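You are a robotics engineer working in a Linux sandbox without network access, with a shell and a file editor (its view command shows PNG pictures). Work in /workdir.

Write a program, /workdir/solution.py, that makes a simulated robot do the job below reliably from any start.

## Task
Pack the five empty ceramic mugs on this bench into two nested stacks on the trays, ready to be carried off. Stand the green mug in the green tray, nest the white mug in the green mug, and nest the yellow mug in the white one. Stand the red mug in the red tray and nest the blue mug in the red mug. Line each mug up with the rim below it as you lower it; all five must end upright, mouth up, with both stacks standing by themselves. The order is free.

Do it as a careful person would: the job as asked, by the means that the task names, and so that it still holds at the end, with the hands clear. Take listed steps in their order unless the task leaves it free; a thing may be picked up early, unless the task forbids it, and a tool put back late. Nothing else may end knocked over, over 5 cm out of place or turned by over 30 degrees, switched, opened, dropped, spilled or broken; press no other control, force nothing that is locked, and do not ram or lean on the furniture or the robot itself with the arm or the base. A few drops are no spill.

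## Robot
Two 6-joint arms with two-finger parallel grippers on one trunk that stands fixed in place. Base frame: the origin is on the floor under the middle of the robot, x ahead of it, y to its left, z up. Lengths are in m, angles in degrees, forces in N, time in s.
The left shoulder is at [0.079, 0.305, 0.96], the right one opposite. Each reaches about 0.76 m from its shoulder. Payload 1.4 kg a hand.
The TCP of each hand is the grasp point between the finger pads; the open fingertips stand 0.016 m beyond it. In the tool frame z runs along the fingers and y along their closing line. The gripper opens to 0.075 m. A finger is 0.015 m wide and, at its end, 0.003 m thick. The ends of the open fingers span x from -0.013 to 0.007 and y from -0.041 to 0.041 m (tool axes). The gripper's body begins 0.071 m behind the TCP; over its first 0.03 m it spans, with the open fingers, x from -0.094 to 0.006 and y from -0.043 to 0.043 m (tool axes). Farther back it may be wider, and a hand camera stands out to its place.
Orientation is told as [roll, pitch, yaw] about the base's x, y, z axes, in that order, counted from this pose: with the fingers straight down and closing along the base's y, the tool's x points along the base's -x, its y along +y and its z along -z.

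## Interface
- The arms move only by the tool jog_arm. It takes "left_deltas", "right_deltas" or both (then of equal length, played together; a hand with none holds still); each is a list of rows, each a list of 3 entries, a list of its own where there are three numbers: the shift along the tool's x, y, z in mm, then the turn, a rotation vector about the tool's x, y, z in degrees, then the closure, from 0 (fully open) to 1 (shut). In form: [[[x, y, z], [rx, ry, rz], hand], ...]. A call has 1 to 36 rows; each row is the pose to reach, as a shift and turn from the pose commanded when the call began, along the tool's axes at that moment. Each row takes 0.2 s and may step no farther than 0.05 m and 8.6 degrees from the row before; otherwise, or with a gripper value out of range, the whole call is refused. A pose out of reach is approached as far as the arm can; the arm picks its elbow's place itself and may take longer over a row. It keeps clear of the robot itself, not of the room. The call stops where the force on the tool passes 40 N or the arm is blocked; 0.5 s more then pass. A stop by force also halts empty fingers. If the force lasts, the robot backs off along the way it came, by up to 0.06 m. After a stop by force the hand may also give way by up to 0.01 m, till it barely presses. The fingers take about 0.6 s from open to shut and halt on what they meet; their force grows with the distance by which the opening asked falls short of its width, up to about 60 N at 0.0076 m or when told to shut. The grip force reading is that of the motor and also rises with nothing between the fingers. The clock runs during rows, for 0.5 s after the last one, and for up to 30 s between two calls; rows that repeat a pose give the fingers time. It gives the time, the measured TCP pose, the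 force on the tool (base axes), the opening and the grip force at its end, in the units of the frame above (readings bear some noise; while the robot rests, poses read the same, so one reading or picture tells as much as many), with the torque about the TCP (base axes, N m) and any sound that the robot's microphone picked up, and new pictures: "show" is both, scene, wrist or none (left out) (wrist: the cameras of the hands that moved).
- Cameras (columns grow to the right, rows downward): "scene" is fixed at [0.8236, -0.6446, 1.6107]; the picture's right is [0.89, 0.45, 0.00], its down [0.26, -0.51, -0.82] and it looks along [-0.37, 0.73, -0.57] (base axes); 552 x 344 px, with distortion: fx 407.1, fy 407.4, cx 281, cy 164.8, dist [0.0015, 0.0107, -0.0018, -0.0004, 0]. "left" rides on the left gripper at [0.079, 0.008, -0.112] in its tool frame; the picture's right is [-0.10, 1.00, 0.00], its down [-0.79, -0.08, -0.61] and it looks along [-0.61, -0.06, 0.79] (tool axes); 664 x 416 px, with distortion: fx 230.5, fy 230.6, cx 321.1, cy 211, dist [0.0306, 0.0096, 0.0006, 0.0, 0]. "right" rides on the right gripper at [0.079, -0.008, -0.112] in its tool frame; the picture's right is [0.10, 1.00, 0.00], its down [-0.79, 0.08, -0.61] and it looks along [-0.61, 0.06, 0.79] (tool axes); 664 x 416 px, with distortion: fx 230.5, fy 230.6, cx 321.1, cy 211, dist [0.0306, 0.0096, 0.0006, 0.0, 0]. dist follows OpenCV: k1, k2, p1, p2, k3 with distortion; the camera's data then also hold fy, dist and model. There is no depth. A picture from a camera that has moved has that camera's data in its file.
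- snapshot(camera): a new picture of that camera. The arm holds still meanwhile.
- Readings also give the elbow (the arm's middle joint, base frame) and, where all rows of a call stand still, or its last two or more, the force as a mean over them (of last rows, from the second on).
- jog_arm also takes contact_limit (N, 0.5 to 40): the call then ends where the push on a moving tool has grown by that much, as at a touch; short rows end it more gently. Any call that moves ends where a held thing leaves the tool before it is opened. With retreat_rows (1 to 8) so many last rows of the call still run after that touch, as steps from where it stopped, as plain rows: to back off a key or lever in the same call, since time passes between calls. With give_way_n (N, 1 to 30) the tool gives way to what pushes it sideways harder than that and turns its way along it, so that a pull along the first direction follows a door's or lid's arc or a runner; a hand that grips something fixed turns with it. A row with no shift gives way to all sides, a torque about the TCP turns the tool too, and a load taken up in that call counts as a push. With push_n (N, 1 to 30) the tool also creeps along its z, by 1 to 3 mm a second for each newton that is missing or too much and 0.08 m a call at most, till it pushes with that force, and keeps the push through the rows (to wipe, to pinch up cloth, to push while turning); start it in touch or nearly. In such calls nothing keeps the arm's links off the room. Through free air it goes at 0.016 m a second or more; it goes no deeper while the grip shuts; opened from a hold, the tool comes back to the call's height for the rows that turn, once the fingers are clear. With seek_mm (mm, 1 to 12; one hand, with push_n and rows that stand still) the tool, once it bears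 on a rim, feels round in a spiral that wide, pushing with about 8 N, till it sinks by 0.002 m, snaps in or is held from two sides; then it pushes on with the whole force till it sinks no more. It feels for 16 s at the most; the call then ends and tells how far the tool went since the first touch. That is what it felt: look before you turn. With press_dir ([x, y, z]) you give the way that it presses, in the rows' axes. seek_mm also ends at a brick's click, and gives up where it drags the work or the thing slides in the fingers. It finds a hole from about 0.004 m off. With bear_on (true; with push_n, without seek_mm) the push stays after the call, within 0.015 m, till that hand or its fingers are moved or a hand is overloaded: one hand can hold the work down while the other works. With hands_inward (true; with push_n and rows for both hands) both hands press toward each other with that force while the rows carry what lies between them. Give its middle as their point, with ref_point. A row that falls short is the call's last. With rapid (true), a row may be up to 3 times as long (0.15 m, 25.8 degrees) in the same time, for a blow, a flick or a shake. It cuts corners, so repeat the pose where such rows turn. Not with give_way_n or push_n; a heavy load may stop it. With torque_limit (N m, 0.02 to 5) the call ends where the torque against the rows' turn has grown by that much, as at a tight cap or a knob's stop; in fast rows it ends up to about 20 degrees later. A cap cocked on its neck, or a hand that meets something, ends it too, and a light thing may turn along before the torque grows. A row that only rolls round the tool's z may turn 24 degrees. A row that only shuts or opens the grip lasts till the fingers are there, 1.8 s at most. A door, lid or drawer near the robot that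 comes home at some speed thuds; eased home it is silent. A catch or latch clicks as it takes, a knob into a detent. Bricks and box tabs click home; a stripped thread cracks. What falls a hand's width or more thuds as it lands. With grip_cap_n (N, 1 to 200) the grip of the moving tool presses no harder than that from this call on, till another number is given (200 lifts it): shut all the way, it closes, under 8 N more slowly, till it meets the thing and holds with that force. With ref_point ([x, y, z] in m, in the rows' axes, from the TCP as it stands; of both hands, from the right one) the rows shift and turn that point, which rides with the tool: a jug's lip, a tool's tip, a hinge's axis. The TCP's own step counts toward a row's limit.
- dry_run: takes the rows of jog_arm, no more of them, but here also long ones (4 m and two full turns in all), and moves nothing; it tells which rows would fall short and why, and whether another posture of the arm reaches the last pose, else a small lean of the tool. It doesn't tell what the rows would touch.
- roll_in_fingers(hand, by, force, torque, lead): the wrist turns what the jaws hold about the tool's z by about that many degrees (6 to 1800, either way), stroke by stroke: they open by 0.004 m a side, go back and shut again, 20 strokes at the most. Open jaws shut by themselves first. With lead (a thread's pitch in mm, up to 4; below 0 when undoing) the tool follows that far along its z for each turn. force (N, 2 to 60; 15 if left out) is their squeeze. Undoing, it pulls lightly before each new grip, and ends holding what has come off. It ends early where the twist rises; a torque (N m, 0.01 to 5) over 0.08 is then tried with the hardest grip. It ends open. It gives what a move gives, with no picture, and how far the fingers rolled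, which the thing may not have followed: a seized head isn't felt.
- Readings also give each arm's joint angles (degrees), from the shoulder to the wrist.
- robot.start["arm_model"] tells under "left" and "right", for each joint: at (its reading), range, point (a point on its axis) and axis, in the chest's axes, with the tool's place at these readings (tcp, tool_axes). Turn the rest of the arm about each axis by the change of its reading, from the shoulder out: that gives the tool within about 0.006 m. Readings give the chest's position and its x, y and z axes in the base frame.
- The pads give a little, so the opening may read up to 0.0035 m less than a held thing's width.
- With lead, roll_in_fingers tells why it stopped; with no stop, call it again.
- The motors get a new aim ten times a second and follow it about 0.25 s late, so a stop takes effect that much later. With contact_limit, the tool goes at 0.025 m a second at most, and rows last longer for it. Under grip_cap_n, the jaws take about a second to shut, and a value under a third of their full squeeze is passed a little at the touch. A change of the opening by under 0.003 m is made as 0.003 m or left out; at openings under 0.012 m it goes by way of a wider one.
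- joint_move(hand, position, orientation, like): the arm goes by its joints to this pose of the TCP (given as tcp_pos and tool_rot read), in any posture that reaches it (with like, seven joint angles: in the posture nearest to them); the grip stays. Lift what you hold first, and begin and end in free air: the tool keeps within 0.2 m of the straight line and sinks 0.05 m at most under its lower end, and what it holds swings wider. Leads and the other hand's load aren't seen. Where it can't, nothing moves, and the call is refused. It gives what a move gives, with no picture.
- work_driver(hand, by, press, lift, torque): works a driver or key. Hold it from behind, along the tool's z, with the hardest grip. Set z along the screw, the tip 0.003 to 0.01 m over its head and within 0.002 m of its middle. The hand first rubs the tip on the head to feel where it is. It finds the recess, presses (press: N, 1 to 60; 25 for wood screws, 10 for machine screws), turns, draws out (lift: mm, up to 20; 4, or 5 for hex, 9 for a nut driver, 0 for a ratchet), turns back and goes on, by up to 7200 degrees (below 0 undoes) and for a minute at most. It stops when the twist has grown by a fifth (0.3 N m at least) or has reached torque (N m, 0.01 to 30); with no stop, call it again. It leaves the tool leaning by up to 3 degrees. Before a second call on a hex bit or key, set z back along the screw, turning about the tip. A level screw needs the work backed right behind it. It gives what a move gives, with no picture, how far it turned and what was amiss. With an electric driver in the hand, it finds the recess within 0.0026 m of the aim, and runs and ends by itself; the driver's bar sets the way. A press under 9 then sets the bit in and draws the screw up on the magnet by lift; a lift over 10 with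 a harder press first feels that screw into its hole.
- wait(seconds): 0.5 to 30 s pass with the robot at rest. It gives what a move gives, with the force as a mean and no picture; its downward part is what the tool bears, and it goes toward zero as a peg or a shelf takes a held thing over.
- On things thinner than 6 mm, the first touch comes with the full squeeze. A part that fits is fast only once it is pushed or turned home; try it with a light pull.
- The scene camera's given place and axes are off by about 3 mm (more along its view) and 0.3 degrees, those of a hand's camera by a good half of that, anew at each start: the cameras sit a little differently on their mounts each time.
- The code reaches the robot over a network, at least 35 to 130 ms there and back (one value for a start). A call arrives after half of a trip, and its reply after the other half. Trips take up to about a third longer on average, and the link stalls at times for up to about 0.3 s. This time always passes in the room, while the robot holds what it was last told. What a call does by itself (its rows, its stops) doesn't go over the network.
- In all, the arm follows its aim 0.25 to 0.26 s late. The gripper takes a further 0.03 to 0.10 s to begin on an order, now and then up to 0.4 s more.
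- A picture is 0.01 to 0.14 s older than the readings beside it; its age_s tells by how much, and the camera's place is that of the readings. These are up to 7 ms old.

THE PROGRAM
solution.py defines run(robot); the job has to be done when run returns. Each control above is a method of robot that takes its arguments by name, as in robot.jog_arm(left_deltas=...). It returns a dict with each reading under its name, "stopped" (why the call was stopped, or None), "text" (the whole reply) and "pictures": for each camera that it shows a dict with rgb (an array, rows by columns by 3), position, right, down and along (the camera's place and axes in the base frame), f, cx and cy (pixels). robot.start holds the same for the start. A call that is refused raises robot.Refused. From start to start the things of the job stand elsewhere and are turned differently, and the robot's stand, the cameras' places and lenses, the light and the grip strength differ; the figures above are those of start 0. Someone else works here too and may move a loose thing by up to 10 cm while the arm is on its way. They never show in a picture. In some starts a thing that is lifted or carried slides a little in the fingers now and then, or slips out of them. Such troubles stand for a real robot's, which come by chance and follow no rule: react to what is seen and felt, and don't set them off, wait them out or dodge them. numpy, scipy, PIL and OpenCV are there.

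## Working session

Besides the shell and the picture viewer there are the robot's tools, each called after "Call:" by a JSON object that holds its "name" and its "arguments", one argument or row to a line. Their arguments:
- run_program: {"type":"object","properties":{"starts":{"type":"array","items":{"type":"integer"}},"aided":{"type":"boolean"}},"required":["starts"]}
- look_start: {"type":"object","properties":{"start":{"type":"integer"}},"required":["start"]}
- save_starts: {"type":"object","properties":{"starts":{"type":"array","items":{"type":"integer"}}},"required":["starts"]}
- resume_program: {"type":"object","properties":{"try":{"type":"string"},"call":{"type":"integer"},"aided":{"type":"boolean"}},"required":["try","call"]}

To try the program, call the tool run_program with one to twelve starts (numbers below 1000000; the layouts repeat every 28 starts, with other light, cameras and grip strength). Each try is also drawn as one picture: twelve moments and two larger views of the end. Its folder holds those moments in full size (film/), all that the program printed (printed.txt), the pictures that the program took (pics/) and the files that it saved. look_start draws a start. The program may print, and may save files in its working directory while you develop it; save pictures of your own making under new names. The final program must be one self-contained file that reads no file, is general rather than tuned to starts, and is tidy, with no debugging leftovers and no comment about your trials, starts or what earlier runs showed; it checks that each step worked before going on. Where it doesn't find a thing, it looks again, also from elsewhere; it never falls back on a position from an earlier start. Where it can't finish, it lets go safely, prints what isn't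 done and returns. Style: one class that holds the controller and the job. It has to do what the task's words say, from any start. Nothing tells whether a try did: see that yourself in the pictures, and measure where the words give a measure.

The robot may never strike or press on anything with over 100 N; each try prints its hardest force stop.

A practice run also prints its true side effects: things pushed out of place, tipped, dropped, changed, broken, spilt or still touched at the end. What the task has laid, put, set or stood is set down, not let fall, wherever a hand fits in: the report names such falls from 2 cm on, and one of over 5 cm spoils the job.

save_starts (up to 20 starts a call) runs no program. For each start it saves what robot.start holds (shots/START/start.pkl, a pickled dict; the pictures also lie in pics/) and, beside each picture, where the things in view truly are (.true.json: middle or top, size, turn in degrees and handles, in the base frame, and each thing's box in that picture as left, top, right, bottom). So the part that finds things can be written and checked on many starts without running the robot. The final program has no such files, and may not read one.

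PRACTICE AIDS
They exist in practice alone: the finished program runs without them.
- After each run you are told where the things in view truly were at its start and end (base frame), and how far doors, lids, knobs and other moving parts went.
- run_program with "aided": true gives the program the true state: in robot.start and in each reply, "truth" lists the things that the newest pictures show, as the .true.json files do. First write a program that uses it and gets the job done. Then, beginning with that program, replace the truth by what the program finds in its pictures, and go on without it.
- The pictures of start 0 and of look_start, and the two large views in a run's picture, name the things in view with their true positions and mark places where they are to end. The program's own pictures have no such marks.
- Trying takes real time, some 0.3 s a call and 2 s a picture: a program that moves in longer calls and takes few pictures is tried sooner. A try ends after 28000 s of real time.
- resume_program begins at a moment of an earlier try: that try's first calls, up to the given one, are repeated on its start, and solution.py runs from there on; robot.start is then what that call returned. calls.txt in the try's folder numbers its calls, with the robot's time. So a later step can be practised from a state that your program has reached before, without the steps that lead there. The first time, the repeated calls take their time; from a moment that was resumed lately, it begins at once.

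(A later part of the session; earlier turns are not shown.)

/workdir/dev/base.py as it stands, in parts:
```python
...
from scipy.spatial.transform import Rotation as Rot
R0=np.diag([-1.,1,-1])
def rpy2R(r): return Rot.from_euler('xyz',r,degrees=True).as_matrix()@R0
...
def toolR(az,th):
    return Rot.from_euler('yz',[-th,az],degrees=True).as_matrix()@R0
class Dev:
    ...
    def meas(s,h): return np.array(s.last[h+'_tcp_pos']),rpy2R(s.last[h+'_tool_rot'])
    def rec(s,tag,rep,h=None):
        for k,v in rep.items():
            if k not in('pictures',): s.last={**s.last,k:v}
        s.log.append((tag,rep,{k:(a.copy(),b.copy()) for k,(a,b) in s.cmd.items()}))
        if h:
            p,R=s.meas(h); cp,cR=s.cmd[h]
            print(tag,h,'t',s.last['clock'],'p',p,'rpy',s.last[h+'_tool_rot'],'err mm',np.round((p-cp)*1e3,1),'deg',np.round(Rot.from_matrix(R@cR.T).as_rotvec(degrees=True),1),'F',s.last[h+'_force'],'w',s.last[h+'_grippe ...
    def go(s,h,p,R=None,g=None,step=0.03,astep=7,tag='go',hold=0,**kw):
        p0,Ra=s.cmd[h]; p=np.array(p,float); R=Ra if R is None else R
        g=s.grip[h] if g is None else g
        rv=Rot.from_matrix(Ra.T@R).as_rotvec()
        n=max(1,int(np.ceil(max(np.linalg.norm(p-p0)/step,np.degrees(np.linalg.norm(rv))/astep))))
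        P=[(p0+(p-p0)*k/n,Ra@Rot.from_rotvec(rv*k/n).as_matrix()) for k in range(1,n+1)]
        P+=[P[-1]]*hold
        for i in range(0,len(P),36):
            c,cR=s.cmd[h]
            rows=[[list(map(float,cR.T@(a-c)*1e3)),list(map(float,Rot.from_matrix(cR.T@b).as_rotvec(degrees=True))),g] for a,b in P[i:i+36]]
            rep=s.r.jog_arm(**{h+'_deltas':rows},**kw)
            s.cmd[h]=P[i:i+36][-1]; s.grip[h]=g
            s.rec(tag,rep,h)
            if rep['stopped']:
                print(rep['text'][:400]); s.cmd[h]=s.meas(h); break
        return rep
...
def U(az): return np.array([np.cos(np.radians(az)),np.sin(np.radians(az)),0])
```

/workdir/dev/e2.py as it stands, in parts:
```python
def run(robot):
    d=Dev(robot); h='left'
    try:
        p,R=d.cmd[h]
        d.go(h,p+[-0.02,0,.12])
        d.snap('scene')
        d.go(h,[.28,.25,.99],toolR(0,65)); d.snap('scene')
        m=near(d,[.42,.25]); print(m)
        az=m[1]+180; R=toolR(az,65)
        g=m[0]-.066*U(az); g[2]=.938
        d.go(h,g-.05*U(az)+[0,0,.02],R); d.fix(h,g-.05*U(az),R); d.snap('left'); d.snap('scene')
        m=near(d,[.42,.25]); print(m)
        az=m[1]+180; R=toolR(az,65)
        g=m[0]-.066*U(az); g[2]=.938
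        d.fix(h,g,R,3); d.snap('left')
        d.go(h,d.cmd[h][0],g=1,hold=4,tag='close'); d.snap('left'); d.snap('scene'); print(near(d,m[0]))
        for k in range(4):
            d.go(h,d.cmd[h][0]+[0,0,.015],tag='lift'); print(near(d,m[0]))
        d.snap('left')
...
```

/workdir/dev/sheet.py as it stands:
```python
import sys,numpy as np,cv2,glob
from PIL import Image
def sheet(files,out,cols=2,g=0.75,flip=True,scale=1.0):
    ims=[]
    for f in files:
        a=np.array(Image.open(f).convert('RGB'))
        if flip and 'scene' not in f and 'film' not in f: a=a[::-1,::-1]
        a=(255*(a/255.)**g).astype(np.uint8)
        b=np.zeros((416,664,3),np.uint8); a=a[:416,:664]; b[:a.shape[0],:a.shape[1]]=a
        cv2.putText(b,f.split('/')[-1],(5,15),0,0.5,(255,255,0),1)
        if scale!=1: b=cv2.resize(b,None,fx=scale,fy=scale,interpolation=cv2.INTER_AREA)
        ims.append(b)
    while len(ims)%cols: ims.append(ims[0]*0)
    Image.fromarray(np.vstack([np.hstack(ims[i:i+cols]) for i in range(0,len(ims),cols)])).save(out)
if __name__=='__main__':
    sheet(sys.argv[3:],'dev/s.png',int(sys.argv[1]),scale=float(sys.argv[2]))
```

View /workdir/dev/s.png

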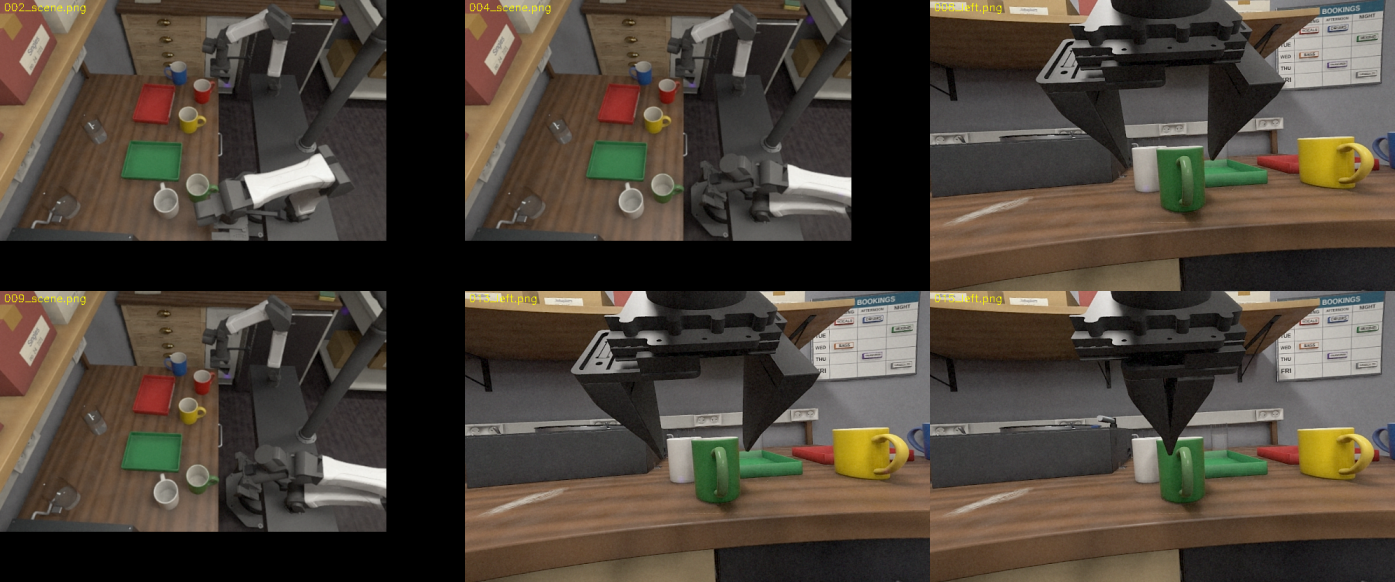

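```bash
cd /workdir; python3 -c "
import pickle
L=pickle.load(open('runs/004_start6/log.pkl','rb'))
for i in (2,4,5):
    print(L[i][0],{k:v for k,v in L[i][1].items() if k not in('pictures','truth','text') and not k.startswith(('left_','right_'))})
print(L[2][1]['text'])
"
cat > dev/e3.py <<'E'
def run(robot):
    d=Dev(robot); h='left'
    p,R=d.cmd[h]
    d.go(h,[.40,.30,1.10],toolR(0,45))
    c,cR=d.cmd[h]
    for th in (45,55,65,75,85):
      for z in (.935,1.03,1.12):
        o=[]
        for x in (.26,.28,.30,.32,.34,.36,.38,.40):
            b=toolR(0,th); a=np.array([x,.3,z])
            rows=[[list(map(float,cR.T@(a-c)*1e3)),list(map(float,Rot.from_matrix(cR.T@b).as_rotvec(degrees=True))),0]]
            t=robot.dry_run(left_deltas=rows)['text']
            if 'short' in t: last=t
            else: break
        print(th,z,'first ok x',x,last[28:150]); last=''
    print(t)
E
cat dev/base.py dev/e3.py > solution.py
```

```text
go {'stopped': None, 'clock': 4.2, 'left hand out of reach, approached as far as the arm can': "row 9 (row 9: the arm would meet the robot's body; short by 0.009 m and 5.0 degrees)", "left joints allow a turn about the tool's z of": [140.0, -120.0], 'chest position': [0.0001, -0.0001, 0.9601], 'chest axes': [[1.0, 0.0, 0.0], [0.0, 1.0, 0.0], [0.0, 0.0, 1.0]]}
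go {'stopped': None, 'clock': 5.1, 'left hand out of reach, approached as far as the arm can': "row 1 (row 1: the arm would meet the robot's body; short by 0.018 m and 0.0 degrees)", "left joints allow a turn about the tool's z of": [0.0, -120.0], 'chest position': [0.0001, -0.0001, 0.9601], 'chest axes': [[1.0, 0.0, 0.0], [0.0, 1.0, 0.0], [0.0, 0.0, 1.0]]}
fix {'stopped': None, 'clock': 5.9, 'left hand out of reach, approached as far as the arm can': "row 1 (row 1: the arm would meet the robot's body; short by 0.021 m and 4.0 degrees)", "left joints allow a turn about the tool's z of": [0.0, -120.0], 'chest position': [0.0001, -0.0001, 0.9601], 'chest axes': [[1.0, 0.0, 0.0], [0.0, 1.0, 0.0], [0.0, 0.0, 1.0]]}
clock: 4.2
left_tcp_pos: [0.2783, 0.2732, 0.9939]
left_tool_rot: [-0.1, -53.6, -0.2]
left_force: [2.3, 2.0, -0.7]
left_torque: [0.02, -0.05, -0.07]
left_gripper_width: 0.075
left_grip_force: 0.0
left_joint angles: [13.3, -53.3, 0.0, 144.5, 35.8, 100.4, 7.8]
left_elbow: [-0.1269, 0.344, 1.118]
left hand out of reach, approached as far as the arm can: row 9 (row 9: the arm would meet the robot's body; short by 0.009 m and 5.0 degrees)
right_tcp_pos: [0.2924, -0.3779, 0.8845]
right_tool_rot: [-0.5, 0.0, 0.6]
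right_force: [0.6, 0.8, 0.8]
right_torque: [0.01, 0.04, 0.01]
right_gripper_width: 0.075
right_grip_force: 0.1
right_joint angles: [-15.4, 7.3, 0.0, 119.1, 53.5, 90.5, -16.0]
right_elbow: [0.1112, -0.3139, 1.2219]
left joints allow a turn about the tool's z of: [140.0, -120.0]
chest position: [0.0001, -0.0001, 0.9601]
chest axes: [[1.0, 0.0, 0.0], [0.0, 1.0, 0.0], [0.0, 0.0, 1.0]]
```

Call:
{"name": "run_program", "arguments": {
  "starts": [6]
}}

```text
start 6: the program ran to its end; ended at 5 s after 33 calls; force stops 0; side effects: none; picture: runs/005_start6/film.png
truly, at the start (base frame, m): mug middle [0.397, 0.252, 0.927], turned 180.0 degrees; passed tray top [0.6, 0.131, 0.883], turned 0.0 degrees; mug middle [0.524, 0.294, 0.927], turned -69.0 degrees; mug middle [0.452, -0.049, 0.927], turned 176.0 degrees; mug middle [0.404, -0.231, 0.927], turned -143.0 degrees; repair tray top [0.639, -0.167, 0.883], turned -93.0 degrees; mug middle [0.558, -0.339, 0.927], turned 0.0 degrees; record bench beige drawer middle [0.505, 0.555, 0.757], slid to 0.0 (shut 0.0, open 0.34); passed tray middle [0.6, 0.131, 0.895], turned 0.0 degrees; repair tray middle [0.639, -0.167, 0.895], turned -93.0 degrees; record bench black drawer middle [0.505, -0.025, 0.757], slid to 0.0 (shut 0.0, open 0.34)
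truly, at the end (base frame, m): mug middle [0.397, 0.252, 0.927], turned 180.0 degrees; passed tray top [0.6, 0.131, 0.883], turned 0.0 degrees; mug middle [0.524, 0.294, 0.927], turned -69.0 degrees; mug middle [0.452, -0.049, 0.927], turned 176.0 degrees; mug middle [0.404, -0.231, 0.927], turned -143.0 degrees; repair tray top [0.639, -0.167, 0.883], turned -93.0 degrees; mug middle [0.558, -0.339, 0.927], turned 0.0 degrees; passed tray middle [0.6, 0.131, 0.895], turned 0.0 degrees; repair tray middle [0.639, -0.167, 0.895], turned -93.0 degrees; record bench beige drawer middle [0.505, 0.555, 0.757], slid to 0.0 (shut 0.0, open 0.34); record bench black drawer middle [0.505, -0.025, 0.757], slid to 0.0 (shut 0.0, open 0.34)
truly, parts that move: record bench beige drawer slides from 0 (shut) to 340 (open) mm: 0 at the start, 0 to 0 on the way, 0 at the end; record bench black drawer slides from 0 (shut) to 340 (open) mm: 0 at the start, 0 to 0 on the way, 0 at the end
go left t 2.5 p [0.3946 0.3007 1.0941] rpy [0.0, -43.8, 0.0] err mm [-5.4  0.7 -5.9] deg [0.  1.2 0. ] F [2.2, 0.8, 0.4] w 0.075 0.1 q [-0.1, -12.9, 0.0, 98.0, 51.1, 90.0, -0.1] None
45 0.935 first ok x 0.3 row 1 (row 1: the arm would meet the robot's body; short by 0.02 m and 0.0 degrees; no clear posture reaches the last pose
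45 1.03 first ok x 0.26 
45 1.12 first ok x 0.26 
55 0.935 first ok x 0.3 row 1 (row 1: the arm would meet the robot's body; short by 0.024 m and 1.0 degrees; no clear posture reaches the last pos
55 1.03 first ok x 0.26 
55 1.12 first ok x 0.26 
65 0.935 first ok x 0.28 row 1 (row 1: the arm would meet the robot's body; short by 0.05 m and 5.0 degrees; no clear posture reaches the last pose
65 1.03 first ok x 0.28 row 1 (row 1: the arm would meet the robot's body; short by 0.01 m and 1.0 degrees; no clear posture reaches the last pose
65 1.12 first ok x 0.26 
75 0.935 first ok x 0.3 row 1 (row 1: the arm would meet the robot's body; short by 0.005 m and 1.0 degrees; no clear posture reaches the last pos
75 1.03 first ok x 0.28 row 1 (row 1: the arm would meet the robot's body; short by 0.019 m and 4.0 degrees; no clear posture reaches the last pos
75 1.12 first ok x 0.26 
85 0.935 first ok x 0.4 row 1 (row 1: joint 3 at its end (1 is at the shoulder); short by 0.007 m and 2.0 degrees; no clear posture reaches the la
85 1.03 first ok x 0.28 row 1 (row 1: the arm would meet the robot's body; short by 0.022 m and 5.0 degrees; no clear posture reaches the last pos
85 1.12 first ok x 0.26 
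every row is in reach
```

```bash
cd /workdir; python3 - <<'E'
s=open('dev/base.py').read()
s=s.replace("            if rep['stopped']:\n                print(rep['text'][:400]); s.cmd[h]=s.meas(h); break",
"            short=[v for k,v in rep.items() if 'out of reach' in k]\n            if rep['stopped'] or short:\n                print('!!',rep['stopped'],short); s.cmd[h]=s.meas(h); break")
s=s.replace("print(tag,h,'t',s.last['clock'],'p',p,'rpy',s.last[h+'_tool_rot'],'err mm'","print(tag,p,s.last[h+'_tool_rot'],'e'").replace(",'q',s.last[h+'_joint angles'],rep.get('stopped'))",")").replace("'deg',","")
s=s.replace("R0=np.diag","np.set_printoptions(precision=4,suppress=True)\nR0=np.diag")
open('dev/base.py','w').write(s)
s=open('dev/e2.py').read()
s=s.replace("d.go(h,[.28,.25,.99],toolR(0,65))","d.go(h,[.32,.25,1.02],toolR(0,65))").replace("g-.05*U(az)+[0,0,.02]","g-.025*U(az)+[0,0,.01]").replace("g-.05*U(az),R","g-.025*U(az),R")
open('dev/e2.py','w').write(s)
E
cat dev/base.py dev/e2.py > solution.py
```

```text
(no output)
```

Call:
{"name": "run_program", "arguments": {
  "starts": [6],
  "aided": true
}}

```text
start 6: the program ran to its end; ended at 50 s after 56 calls; force stops 0; side effects: none; picture: runs/006_start6/film.png
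truly, at the start (base frame, m): mug middle [0.397, 0.252, 0.927], turned 180.0 degrees; passed tray top [0.6, 0.131, 0.883], turned 0.0 degrees; mug middle [0.524, 0.294, 0.927], turned -69.0 degrees; mug middle [0.452, -0.049, 0.927], turned 176.0 degrees; mug middle [0.404, -0.231, 0.927], turned -143.0 degrees; repair tray top [0.639, -0.167, 0.883], turned -93.0 degrees; mug middle [0.558, -0.339, 0.927], turned 0.0 degrees; record bench beige drawer middle [0.505, 0.555, 0.757], slid to 0.0 (shut 0.0, open 0.34); passed tray middle [0.6, 0.131, 0.895], turned 0.0 degrees; repair tray middle [0.639, -0.167, 0.895], turned -93.0 degrees; record bench black drawer middle [0.505, -0.025, 0.757], slid to 0.0 (shut 0.0, open 0.34)
truly, at the end (base frame, m): mug middle [0.459, -0.041, 1.021], turned 140.0 degrees; passed tray top [0.6, 0.131, 0.883], turned 0.0 degrees; mug middle [0.524, 0.294, 0.927], turned -69.0 degrees; mug middle [0.453, -0.05, 0.927], turned 175.0 degrees; mug middle [0.404, -0.231, 0.927], turned -143.0 degrees; repair tray top [0.639, -0.167, 0.883], turned -93.0 degrees; mug middle [0.558, -0.339, 0.927], turned 0.0 degrees; passed tray middle [0.6, 0.131, 0.895], turned 0.0 degrees; record bench black drawer middle [0.505, -0.025, 0.757], slid to 0.0 (shut 0.0, open 0.34); repair tray middle [0.639, -0.167, 0.895], turned -93.0 degrees
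truly, parts that move: record bench beige drawer slides from 0 (shut) to 340 (open) mm: 0 at the start, 0 to 0 on the way, 0 at the end; record bench black drawer slides from 0 (shut) to 340 (open) mm: 0 at the start, 0 to 0 on the way, 0 at the end; record cleaner vacuum switch turns from 0 (shut) to 50 (open) degrees: -0 at the start, -0 to -0 on the way, -0 at the end; velvet lips slides from 0 (shut) to 5 (open) mm: -0 at the start, -0 to -0 on the way, -0 at the end; record cleaner pump button slides from 0 (shut) to 3 (open) mm: -0 at the start, -0 to -0 on the way, -0 at the end
, -38.5] e [ -8.8   7.1 -24. ] [3.7 4.  0.1] F [1.2, 0.0, 0.0] w 0.0126 50.5
(array([ 0.4718, -0.05  ,  1.025 ]), 141.0, 10, [0.967, 1.083]) [ -0.8121  -0.3683 -98.    ]
down [ 0.4236 -0.0189  1.0506] [0.2, -65.6, -38.6] e [ -8.5   5.8 -21.8] [ 3.3  3.5 -0.1] F [-1.7, 1.4, -1.7] w 0.0126 50.6
(array([ 0.4728, -0.051 ,  1.024 ]), 141.0, 10, [0.967, 1.082]) [ -1.8121   0.6317 -97.    ]
down [ 0.4244 -0.0193  1.0499] [0.1, -66.1, -38.5] e [ -6.8   5.1 -19.5] [ 2.9  3.2 -0.1] F [1.4, -0.8, 0.1] w 0.0126 50.9
(array([ 0.4738, -0.051 ,  1.024 ]), 141.0, 9, [0.967, 1.081]) [ -2.8121   0.6317 -97.    ]
down [ 0.4249 -0.0203  1.0484] [-0.1, -66.8, -38.4] e [ -4.9   3.8 -18. ] [ 2.4  2.7 -0.2] F [1.9, -2.8, 0.6] w 0.0126 51.1
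(array([ 0.4738, -0.053 ,  1.023 ]), 141.0, 9, [0.966, 1.079]) [ -2.8121   2.6317 -96.    ]
down [ 0.425  -0.0201  1.0467] [-0.4, -67.2, -38.2] e [ -3.4   2.7 -16.7] [ 2.1  2.4 -0.2] F [4.0, -3.7, 1.6] w 0.0126 50.4
(array([ 0.4738, -0.054 ,  1.021 ]), 141.0, 8, [0.965, 1.078]) [ -2.8121   3.6317 -94.    ]
down [ 0.4247 -0.0198  1.0463] [-0.6, -67.8, -38.1] e [ -2.3   1.2 -14.1] [ 1.7  2.  -0.3] F [4.1, -3.7, 1.1] w 0.0126 50.9
(array([ 0.4738, -0.053 ,  1.021 ]), 141.0, 8, [0.965, 1.077]) [ -2.8121   2.6317 -94.    ]
down [ 0.4246 -0.0198  1.0453] [-0.6, -68.1, -38.0] e [ -1.   -0.1 -12.1] [ 1.5  1.8 -0.2] F [2.7, -2.7, 1.2] w 0.0126 50.7
(array([ 0.4738, -0.053 ,  1.021 ]), 141.0, 7, [0.966, 1.077]) [ -2.8121   2.6317 -94.    ]
down [ 0.4236 -0.0188  1.0454] [-0.9, -68.8, -37.7] e [-0.6 -0.5 -9. ] [ 1.   1.3 -0.2] F [3.8, -3.0, 0.6] w 0.0126 51.3
(array([ 0.4728, -0.053 ,  1.021 ]), 141.0, 7, [0.966, 1.076]) [ -1.8121   2.6317 -94.    ]
down [ 0.4235 -0.0183  1.0448] [-1.0, -69.3, -37.6] e [ 0.2 -1.3 -6.6] [ 0.6  0.9 -0.2] F [3.0, -3.1, 0.8] w 0.0126 51.1
(array([ 0.4728, -0.053 ,  1.021 ]), 141.0, 6, [0.967, 1.076]) [ -1.8121   2.6317 -94.    ]
down [ 0.4226 -0.0177  1.0444] [-1.1, -69.8, -37.5] e [ 0.2 -2.  -4. ] [ 0.3  0.5 -0.2] F [3.3, -4.5, 0.9] w 0.0126 51.4
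open [ 0.4226 -0.0171  1.0442] [-1.3, -69.8, -37.4] e [ 0.2 -1.4 -4.2] [ 0.2  0.6 -0.3] F [2.6, -3.5, 0.8] w 0.0375 0.1
(array([ 0.4736, -0.0532,  1.021 ]), 140.0, 8, [0.965, 1.077]) (array([ 0.4719, -0.0517,  0.927 ]), 175.0, 0, [0.88, 0.975])
back [0.3765 0.0189 1.0488] [-1.2, -70.8, -37.5] e [ 1.4 -2.3  0.4] [-0.3 -0.2 -0.3] F [5.2, -2.5, 1.8] w 0.0375 0.1
(array([ 0.4736, -0.0532,  1.021 ]), 140.0, 8, [0.965, 1.077]) (array([ 0.4719, -0.0517,  0.927 ]), 175.0, 0, [0.88, 0.975])
```

```bash
cd /workdir; cut -c1-160 runs/006_start6/printed.txt | head -42;  python3 dev/sheet.py 3 0.8 $(ls runs/006_start6/pics/*left.png | grep -v 000_ | tail -6)
```

```text
go [0.2725 0.3746 1.0002] [-0.4, 0.0, -0.6] e [-2.3 -1.5 -4.2] [-0.2  0.6 -0. ] F [-2.5, -1.8, -3.4] w 0.075 0.1
go [0.3191 0.2513 1.0211] [0.6, -64.5, -0.4] e [-0.9  1.3  1.1] [0.3 0.5 0.1] F [2.1, 0.2, 2.6] w 0.075 0.0
(array([0.416, 0.252, 0.927]), 180.0, 0, [0.88, 0.975])
go [0.3242 0.2517 0.9505] [0.0, -65.0, 0.2] e [-0.8 -0.3  2.5] [-0.  -0.   0.2] F [0.5, 0.7, 3.8] w 0.075 0.0
fix [0.3251 0.2527 0.9368] [-0.2, -65.0, 0.0] e [-0.7  0.4  1.3] [-0.1  0.   0. ] F [-1.1, -1.9, 3.1] w 0.075 0.1
fix [0.3248 0.2519 0.9367] [-0.1, -65.0, -0.1] e [-0.9  0.3  0. ] [-0.1  0.  -0.2] F [-1.1, 0.1, 0.8] w 0.075 0.0
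(array([0.416, 0.252, 0.927]), 180.0, 0, [0.88, 0.975])
fix [0.3469 0.2515 0.9333] [0.1, -64.4, 0.1] e [-4.  -0.2 -4.7] [-0.1  0.6  0. ] F [-3.8, -1.1, 0.3] w 0.075 0.1
fix [0.351  0.2516 0.938 ] [0.5, -64.9, -0.2] e [-3.  -0.6 -4.7] [0.1 0.7 0.3] F [-1.9, 0.6, -4.1] w 0.075 0.0
fix [0.3525 0.2519 0.9406] [-0.4, -65.5, 0.3] e [-0.5 -0.7 -2.1] [-0.   0.2  0.2] F [0.8, -1.8, -0.2] w 0.075 0.0
close [0.3525 0.2519 0.9419] [-0.1, -65.7, -0.1] e [-0.5 -0.7 -0.8] [ 0.1 -0.   0.1] F [1.0, -0.4, -0.2] w 0.0126 51.0
(array([0.416, 0.253, 0.928]), 180.0, 1, [0.88, 0.976])
lift [0.3472 0.2536 0.945 ] [1.4, -63.6, -1.5] e [ -5.8   1.  -12.7] [0.8 2.1 0. ] F [0.5, -2.2, -6.4] w 0.0126 50.7
(array([0.41 , 0.255, 0.929]), 180.0, 2, [0.879, 0.979])
lift [0.342  0.2546 0.9487] [2.6, -61.2, -2.7] e [-11.   2. -24.] [ 1.4  4.5 -0.1] F [-0.5, -0.4, -6.1] w 0.0126 50.6
(array([0.404, 0.256, 0.931]), 180.0, 4, [0.879, 0.983])
lift [0.3395 0.2546 0.9596] [3.0, -60.3, -3.2] e [-13.5   2.  -28.1] [ 1.7  5.4 -0.3] F [-1.1, 0.1, -5.7] w 0.0126 50.8
(array([0.401, 0.257, 0.941]), 180.0, 5, [0.888, 0.994])
lift [0.3402 0.2548 0.9748] [2.7, -60.4, -2.9] e [-12.8   2.2 -27.9] [ 1.5  5.3 -0.2] F [0.5, -1.2, -6.0] w 0.0126 50.9
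(array([0.401 , 0.2557, 0.956 ]), 179.0, 5, [0.904, 1.009])
lift [0.3436 0.2541 1.0682] [2.3, -60.8, -2.7] e [ -9.4   1.5 -24.5] [ 1.3  4.9 -0.4] F [-2.3, 0.6, -7.7] w 0.0126 51.2
(array([0.405 , 0.2537, 1.05  ]), 179.0, 5, [0.998, 1.103])
wait [0.3438 0.254  1.0672] [2.5, -60.5, -2.9] e [ -9.2   1.4 -25.5] [ 1.4  5.2 -0.4] F [-0.2, 1.5, -5.1] w 0.0126 50.6
(array([0.404 , 0.2537, 1.042 ]), 179.0, 14, [0.981, 1.102])
base (array([ 0.471 , -0.0503,  0.927 ]), 176.0, 0, [0.88, 0.975])
go [0.4096 0.0008 1.0624] [0.3, -59.3, -37.8] e [ -9.3  10.5 -30.6] [3.6 4.4 0.5] F [-4.9, 5.0, -8.1] w 0.0126 51.1
fix [ 0.4212 -0.0106  1.0592] [0.4, -65.3, -38.5] e [ -7.1   9.6 -24.4] [3.6 4.1 0.3] F [1.6, 0.4, -0.3] w 0.0126 51.5
fix [ 0.421  -0.0114  1.0537] [0.5, -65.5, -38.4] e [ -5.    7.9 -23.7] [3.4 3.6 0.4] F [-2.8, 3.9, -3.5] w 0.0126 51.0
(array([ 0.471 , -0.0427,  1.028 ]), 142.0, 10, [0.97, 1.085]) [-0.0185 -7.6278  4.    ]
servo [ 0.4182 -0.0183  1.0517] [0.9, -64.7, -39.2] e [ -7.8   8.6 -29.7] [ 4.1  4.1 -0. ] F [-4.3, 5.2, -6.2] w 0.0126 51.2
(array([ 0.467 , -0.0497,  1.025 ]), 142.0, 11, [0.967, 1.083]) [ 3.9815 -0.6278  7.    ]
servo [ 0.4222 -0.0191  1.0578] [0.7, -64.8, -39.0] e [ -7.8   8.4 -30.6] [ 3.9  4.  -0. ] F [-5.3, 4.8, -5.9] w 0.0126 50.8
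(array([ 0.4698, -0.052 ,  1.031 ]), 141.0, 11, [0.973, 1.089]) [1.1879 1.6317 1.    ]
servo [ 0.4226 -0.0192  1.0583] [0.7, -64.8, -38.9] e [ -8.6   6.7 -31.1] [3.9 4.  0.1] F [-2.9, 2.8, -6.0] w 0.0126 50.8
(array([ 0.4698, -0.052 ,  1.031 ]), 141.0, 11, [0.974, 1.089]) [1.1879 1.6317 1.    ]
servo [ 0.4236 -0.0174  1.0592] [0.4, -64.7, -38.7] e [ -8.8   6.9 -31.2] [ 3.9  4.2 -0. ] F [-3.7, 2.1, -6.1] w 0.0126 51.0
(array([ 0.4708, -0.051 ,  1.032 ]), 141.0, 11, [0.974, 1.09]) [0.1879 0.6317 0.    ]
servo [ 0.4238 -0.0173  1.0592] [0.4, -64.7, -38.6] e [ -8.8   6.3 -31.2] [3.9 4.2 0.1] F [-3.1, 1.4, -5.6] w 0.0126 50.6
(array([ 0.4708, -0.051 ,  1.032 ]), 141.0, 11, [0.974, 1.09]) [   0.1879    0.6317 -105.    ]
down [ 0.4238 -0.0173  1.0591] [0.4, -64.8, -38.6] e [ -8.9   6.  -28.3] [3.8 4.1 0.1] F [-1.7, 0.8, -2.7] w 0.0126 51.3
(array([ 0.4708, -0.051 ,  1.032 ]), 141.0, 11, [0.974, 1.09]) [   0.1879    0.6317 -105.    ]
down [ 0.4243 -0.0163  1.0577] [0.3, -64.7, -38.5] e [ -8.4   6.7 -26.7] [3.8 4.2 0.1] F [0.1, -1.7, -0.7] w 0.0126 51.2
```

View /workdir/dev/s.png

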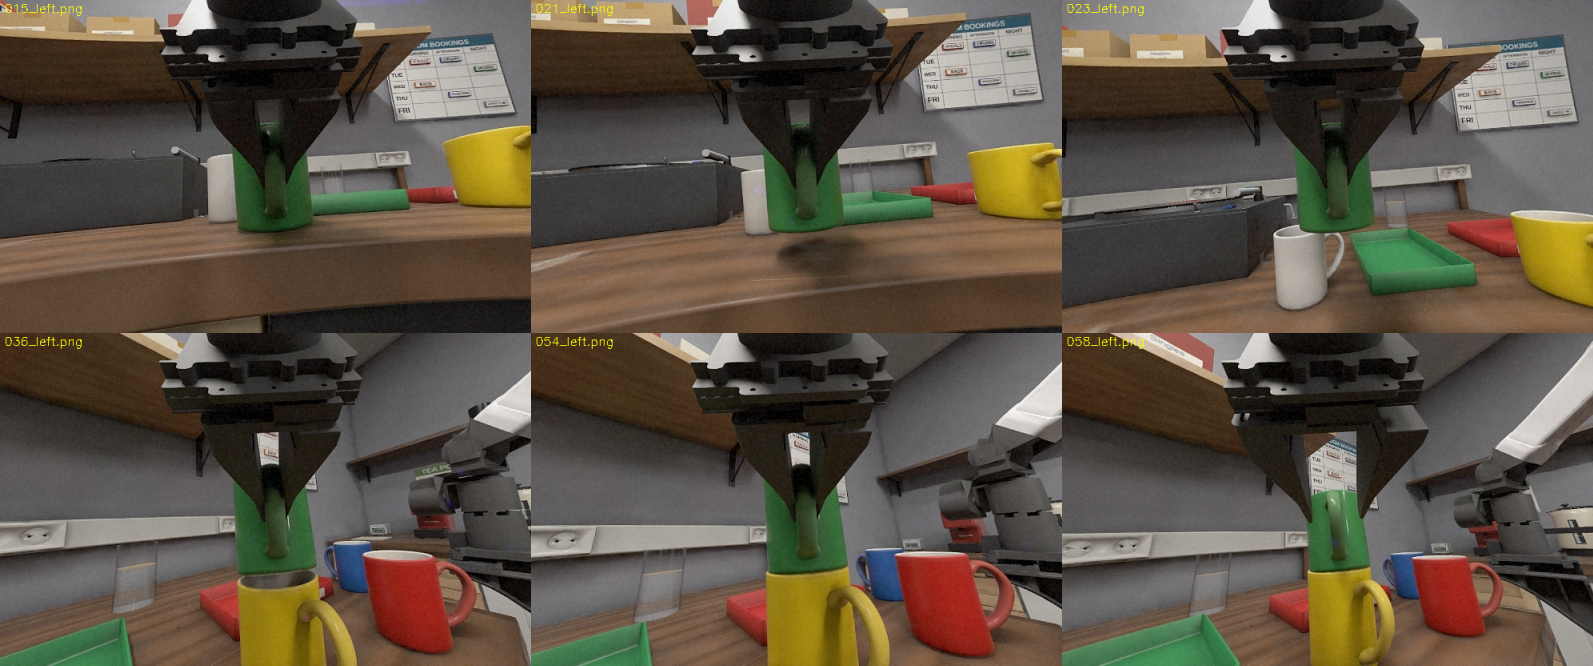

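```bash
cd /workdir; cat > dev/kin.py <<'E'
class Arm:
    """Closed-form kinematics of one arm, with its lengths taken from the robot's own model."""
    def __init__(self, model, chest, mirrored):
        point = np.array(model['point']) + chest
        at = np.array(model['at'])
        self.base = np.array([point[0][0], point[0][1], point[1][2]])
        self.offset = np.hypot(*(point[1] - point[0])[:2])
        self.upper = np.linalg.norm(point[3] - point[1])
        fore = point[4] - point[3]
        self.fore = np.linalg.norm(fore)
        self.crank = at[1] + at[3] - np.degrees(np.arccos(fore[2] / self.fore))
        self.link = (point[5] - point[4]) @ np.cross(model['axis'][4], model['axis'][5])
        self.link = abs(self.link)
        axes = np.array(model['tool_axes'])
        roll_axis = np.array(model['tcp']) + chest - point[6]
        self.hand = np.array([roll_axis @ axes[0], 0, (np.array(model['tcp']) + chest - point[5]) @ axes[2]])
        self.sign = np.array([-1, 1, 1, 1, -1, -1] if mirrored else [1] * 6)
        self.zero = np.array([0, 0, 0, 0, 90, 0])
        limits = (np.array(model['range'])[[0, 1, 3, 4, 5, 6]] - self.zero[:, None]) * self.sign[:, None]
        self.low, self.high = limits.min(1), limits.max(1)
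    def joints(self, reading):
        return (np.array(reading)[[0, 1, 3, 4, 5, 6]] - self.zero) * self.sign
    def chain(self, q):
        q = np.radians(q)
        out = np.array([np.cos(q[0]), np.sin(q[0]), 0]); up = np.array([0, 0, 1.])
        def way(a): return np.sin(a) * out + np.cos(a) * up
        shoulder = self.base + self.offset * out
        elbow = shoulder + self.upper * way(q[1])
        wrist = elbow + self.fore * way(q[1] + q[2] - np.radians(self.crank))
        centre = wrist + self.link * way(q[1] + q[2] + q[3])
        R = Rot.from_euler('ZYXZ'[:3], [q[0], q[1] + q[2] + q[3] - np.pi, -q[4]]).as_matrix() @ R0 @ Rot.from_euler('z', q[5]).as_matrix()
        return shoulder, elbow, wrist, centre, centre + R @ self.hand, R
    def pose(self, q): return self.chain(q)[4:]
    def solve(self, p, R):
        centre = p - R @ self.hand - self.base
        yaw = np.arctan2(centre[1], centre[0])
        out = np.array([np.cos(yaw), np.sin(yaw), 0]); side = np.array([-out[1], out[0], 0])
        z = R[:, 2]
        pitch = np.arctan2(z @ out, z[2]) % (2 * np.pi)
        swing = -np.arcsin(np.clip(z @ side, -1, 1))
        roll = np.arctan2(side @ R[:, 0], side @ R[:, 1])
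        r = centre @ out - self.offset - self.link * np.sin(pitch); h = centre[2] - self.link * np.cos(pitch)
        c = (r * r + h * h - self.upper ** 2 - self.fore ** 2) / (2 * self.upper * self.fore)
        if abs(c) > 1: return None
        bend = np.arccos(c)
        lean = np.arctan2(r, h) - np.arctan2(self.fore * np.sin(bend), self.upper + self.fore * c)
        elbow = bend + np.radians(self.crank)
        return np.degrees([yaw, lean, elbow, pitch - lean - elbow, swing, roll])
E
cat > dev/t.py <<'E'
exec(open('dev/base.py').read()); exec(open('dev/kin.py').read())
np.set_printoptions(precision=2,linewidth=200)
for st,run in((0,'003_start0'),(6,'006_start6')):
    S=pickle.load(open(f'shots/{st}/start.pkl','rb'))
    A={h:Arm(S['arm_model'][h],np.array(S['chest position']),h=='left') for h in('left','right')}
    for h in A: print({k:np.round(v,4).tolist() for k,v in A[h].__dict__.items()})
    L=pickle.load(open(f'runs/{run}/log.pkl','rb'))
    prev=None
    for tag,rep,cmd in L:
        if 'left_tcp_pos' not in rep: continue
        h='left' if prev is None or not np.allclose(prev['left'][0],cmd['left'][0]) or st==6 else 'right'
        prev=cmd
        a=A[h]; q=a.joints(rep[h+'_joint angles']); qm=a.solve(np.array(rep[h+'_tcp_pos']),rpy2R(rep[h+'_tool_rot'])); qc=a.solve(*cmd[h])
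        p,R=a.pose(qm)
        print(tag,h[0],np.round(qm,1),'ik-read %.2f'%abs(qm-q).max(),'meas-cmd',qm-qc,'%.5f'%abs(p-rep[h+'_tcp_pos']).max())
E
python3 dev/t.py | cut -c1-330 | head -48
python3 - <<'E'
import json
for i in range(28):
    t=json.load(open(f'/workdir/shots/{i}/pics/000_scene.true.json'))['things']+json.load(open(f'/workdir/shots/{i}/pics/000_right.true.json'))['things']
    d=[x for x in t if 'black drawer' in x['name']]
    print(i,(d[0]['centre'][:2],d[0]['axis'][1]) if d else None,end='; ')
E
```

```text
{'base': [0.0599, 0.2999, 0.9599], 'offset': 0.02, 'upper': 0.264, 'fore': 0.2522, 'crank': 13.7739, 'link': 0.074, 'hand': [0.044, 0.0, 0.1663], 'sign': [-1, 1, 1, 1, -1, -1], 'zero': [0, 0, 0, 0, 90, 0], 'low': [-173.0, -88.0, 2.0, -88.0, -88.0, -118.0], 'high': [148.0, 118.0, 175.0, 88.0, 88.0, 118.0]}
{'base': [0.0599, -0.3001, 0.9599], 'offset': 0.02, 'upper': 0.264, 'fore': 0.2523, 'crank': 13.7607, 'link': 0.0739, 'hand': [0.044, 0.0, 0.1663], 'sign': [1, 1, 1, 1, 1, 1], 'zero': [0, 0, 0, 0, 90, 0], 'low': [-148.0, -88.0, 2.0, -88.0, -88.0, -118.0], 'high': [173.0, 118.0, 175.0, 88.0, 88.0, 118.0]}
go l [16.4  0.9 92.  87.6 -0.3 16.9] ik-read 0.08 meas-cmd [-0.17 -0.24  5.92 -4.95 -0.01 -0.27] 0.00000
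go r [-0.2  1.7 91.3 87.8 -0.3 -0.3] ik-read 0.06 meas-cmd [ 0.06 -0.06  5.56 -4.81  0.   -0.04] 0.00000
go l [-6.6 -5.2 91.5 74.8 -1.7 -6.1] ik-read 0.09 meas-cmd [ 0.13 -0.58  5.97 -4.35  0.59  0.18] 0.00000
go l [ -9.1 -30.3 130.4  35.5  -6.4  -6.6] ik-read 0.07 meas-cmd [ 0.14  0.6   3.63 -4.04  0.08 -0.07] 0.00000
go l [-10.2 -33.4 161.2  -2.9  -8.3  -6.1] ik-read 0.13 meas-cmd [ 0.49  3.54  2.78 -6.97  0.43  0.09] 0.00000
go l [ -9.6 -26.2 163.6 -17.4  -8.2  -4.9] ik-read 0.06 meas-cmd [ 0.16  4.1   2.58 -7.1   0.23  0.04] 0.00000
go l [ -9.3 -28.9 116.8  47.2  -6.7  -6.3] ik-read 0.11 meas-cmd [-0.08 -1.26  5.75 -4.77 -0.2   0.26] 0.00000
go l [-5.1 19.3 66.  87.8 -0.9 -5. ] ik-read 0.15 meas-cmd [ -0.7  -13.33  22.88 -16.4   -0.9   -0.56] 0.00000
go r [ 22.7 -22.4 120.3  33.5 -12.6 -10.8] ik-read 0.04 meas-cmd [-0.23  0.29  4.38 -4.53  0.37  0.34] 0.00000
go r [ 23.2 -17.  146.8   0.8 -12.4 -10.8] ik-read 0.10 meas-cmd [ 0.24  3.    2.53 -6.17  0.56  0.36] 0.00000
go r [ 28.8  -3.9 144.3 -14.9  -9.2  -6.6] ik-read 0.08 meas-cmd [-0.39  3.57  2.77 -6.3  -0.36 -0.4 ] 0.00000
{'base': [0.0601, 0.2999, 0.9601], 'offset': 0.02, 'upper': 0.264, 'fore': 0.2523, 'crank': 13.7472, 'link': 0.074, 'hand': [0.0441, 0.0, 0.1662], 'sign': [-1, 1, 1, 1, -1, -1], 'zero': [0, 0, 0, 0, 90, 0], 'low': [-173.0, -88.0, 2.0, -88.0, -88.0, -118.0], 'high': [148.0, 118.0, 175.0, 88.0, 88.0, 118.0]}
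{'base': [0.0601, -0.3001, 0.9601], 'offset': 0.02, 'upper': 0.264, 'fore': 0.2523, 'crank': 13.7602, 'link': 0.074, 'hand': [0.0441, 0.0, 0.1663], 'sign': [1, 1, 1, 1, 1, 1], 'zero': [0, 0, 0, 0, 90, 0], 'low': [-148.0, -88.0, 2.0, -88.0, -88.0, -118.0], 'high': [173.0, 118.0, 175.0, 88.0, 88.0, 118.0]}
go l [ 16.4  -0.9 101.   80.1   0.4  17. ] ik-read 0.08 meas-cmd [-0.16 -0.07  1.13 -0.43  0.01 -0.16] 0.00000
go l [-21.1 -48.9 145.2  20.8 -19.2  -9.3] ik-read 0.08 meas-cmd [ 0.19  0.16 -0.69  1.06  0.02  0.08] 0.00000
go l [-20.2 -47.1 161.4   2.2 -18.4  -8.9] ik-read 0.18 meas-cmd [-0.4  -0.38 -0.52  0.98 -0.54 -0.28] 0.00000
fix l [-19.3 -45.8 164.4  -2.3 -17.3  -8.4] ik-read 0.15 meas-cmd [ 0.1  -0.51 -0.19  0.68  0.11 -0.04] 0.00000
fix l [-19.7 -45.8 164.4  -2.2 -17.6  -8.5] ik-read 0.09 meas-cmd [ 0.23 -0.5   0.13  0.31  0.42  0.08] 0.00000
fix l [-17.4 -36.4 162.1  -9.1 -15.8  -7.8] ik-read 0.12 meas-cmd [-0.32 -0.49  0.79  0.35 -0.19 -0.4 ] 0.00000
fix l [-17.2 -35.8 161.2  -9.3 -15.9  -7.4] ik-read 0.05 meas-cmd [-0.65  0.05  0.5   0.29 -0.79 -0.49] 0.00000
fix l [-16.6 -36.  161.2  -9.8 -14.9  -7.2] ik-read 0.06 meas-cmd [-0.38  0.32  0.21 -0.27 -0.49 -0.34] 0.00000
close l [-16.6 -36.3 161.2  -9.7 -14.9  -7. ] ik-read 0.14 meas-cmd [-0.4   0.05  0.16 -0.15 -0.47 -0.13] 0.00000
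lift l [-16.6 -37.7 159.1  -4.1 -14.9  -6.9] ik-read 0.05 meas-cmd [-0.35  0.49  1.1   0.64 -0.41 -0.05] 0.00000
lift l [-16.6 -38.5 156.6   1.7 -14.7  -6.9] ik-read 0.15 meas-cmd [-0.39  0.99  1.68  2.03 -0.29 -0.06] 0.00000
lift l [-16.7 -39.5 153.7   6.6 -14.7  -6.9] ik-read 0.09 meas-cmd [-0.52  0.81  1.98  2.83 -0.26 -0.06] 0.00000
lift l [-16.5 -40.1 150.5  10.3 -14.5  -6.9] ik-read 0.13 meas-cmd [-0.32  0.66  2.04  2.79 -0.06 -0.09] 0.00000
lift l [-16.3 -38.2 128.8  29.5 -14.1  -6.8] ik-read 0.03 meas-cmd [-0.04  0.32  1.73  2.98  0.35  0.05] 0.00000
wait l [-16.3 -37.9 128.7  29.7 -14.1  -6.7] ik-read 0.13 meas-cmd [-0.06  0.57  1.65  3.12  0.35  0.08] 0.00000
go l [-41.7   0.9 103.1  16.8  -3.6  -2. ] ik-read 0.04 meas-cmd [ 0.18  0.21  2.41  3.11 -0.14 -0.35] 0.00000
fix l [-41.7   1.2 108.1   5.4  -3.3  -1.4] ik-read 0.10 meas-cmd [ 0.28  0.25  0.87  4.29 -0.03 -0.08] 0.00000
fix l [-41.9   1.3 109.4   3.8  -3.7  -1.5] ik-read 0.12 meas-cmd [ 0.21  0.64  0.73  3.54 -0.21  0.07] 0.00000
servo l [-43.    2.3 108.2   4.9  -4.3  -1.6] ik-read 0.03 meas-cmd [0.12 0.56 1.54 3.62 0.08 0.24] 0.00000
servo l [-42.6   2.9 106.3   6.1  -4.   -1.5] ik-read 0.11 meas-cmd [0.12 0.5  1.87 3.24 0.08 0.2 ] 0.00000
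servo l [-42.6   2.9 106.1   6.2  -4.1  -1.6] ik-read 0.09 meas-cmd [-0.21  0.63  1.84  3.15 -0.32  0.04] 0.00000
servo l [-42.2   2.8 105.9   6.6  -3.6  -1.5] ik-read 0.13 meas-cmd [-0.15  0.61  1.81  3.29 -0.15  0.01] 0.00000
servo l [-42.2   2.9 105.9   6.6  -3.7  -1.5] ik-read 0.10 meas-cmd [-0.25  0.69  1.73  3.3  -0.33 -0.07] 0.00000
down l [-42.2   2.8 106.    6.4  -3.7  -1.5] ik-read 0.11 meas-cmd [-0.3   0.65  1.2   3.78 -0.38 -0.08] 0.00000
down l [-42.    2.8 106.3   6.2  -3.5  -1.5] ik-read 0.08 meas-cmd [-0.16  0.64  0.76  4.32 -0.25 -0.06] 0.00000
down l [-42.1   2.8 107.    5.7  -3.6  -1.6] ik-read 0.14 meas-cmd [-0.18  0.61  0.84  4.47 -0.26 -0.09] 0.00000
down l [-42.2   2.9 107.5   5.   -3.6  -1.6] ik-read 0.12 meas-cmd [-0.18  0.51  0.76  4.45 -0.26 -0.08] 0.00000
down l [-42.2   2.9 107.9   4.3  -3.7  -1.6] ik-read 0.09 meas-cmd [-0.16  0.37  0.66  4.38 -0.25 -0.07] 0.00000
down l [-42.4   2.9 108.6   3.   -3.6  -1.6] ik-read 0.09 meas-cmd [-0.2   0.28  0.73  3.8  -0.11 -0.01] 0.00000
down l [-42.3   2.9 109.1   1.9  -3.6  -1.5] ik-read 0.05 meas-cmd [-0.1   0.39  0.5   3.42 -0.03  0.01] 0.00000
down l [-42.3   2.9 110.1   0.3  -3.5  -1.6] ik-read 0.08 meas-cmd [-0.01  0.57  0.54  2.5   0.15  0.05] 0.00000
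down l [-42.2   2.7 110.9  -0.8  -3.3  -1.6] ik-read 0.06 meas-cmd [0.08 0.78 0.36 2.06 0.34 0.03] 0.00000
down l [-42.2   2.4 111.8  -2.   -3.2  -1.6] ik-read 0.10 meas-cmd [0.06 0.87 0.17 1.56 0.41 0.03] 0.00000
0 ([0.555, 0.025], 0.0); 1 ([0.555, -0.175], 0.0); 2 ([0.655, -0.175], 0.0); 3 ([0.505, 0.075], 0.0); 4 ([0.555, -0.175], 0.0); 5 ([0.555, -0.175], 0.0); 6 ([0.505, -0.025], 0.0); 7 ([0.555, -0.125], 0.0); 8 ([0.555, -0.175], 0.0); 9 ([0.505, -0.025], 0.0); 10 ([0.555, -0.175], 0.0); 11 ([0.555, -0.275], 0.0); 12 ([0.655, -0.075], 0.0); 13 ([0.505, -0.025], 0.0); 14 ([0.555, -0.275], 0.0); 15 ([0.505, 0.075], 0.0); 16 ([0.505, -0.125], 0.0); 17 ([0.555, 0.025], 0.0); 18 ([0.555, -0.175], 0.0); 19 ([0.555, 0.025], 0.0); 20 ([0.555, -0.275], 0.0); 21 ([0.505, -0.125], 0.0); 22 ([0.555, -0.075], 0.0); 23 ([0.555, -0.075], 0.0); 24 ([0.555, -0.175], 0.0); 25 ([0.505, -0.225], 0.0); 26 ([0.555, -0.075], 0.0); 27 ([0.555, 0.025], 0.0); 
```

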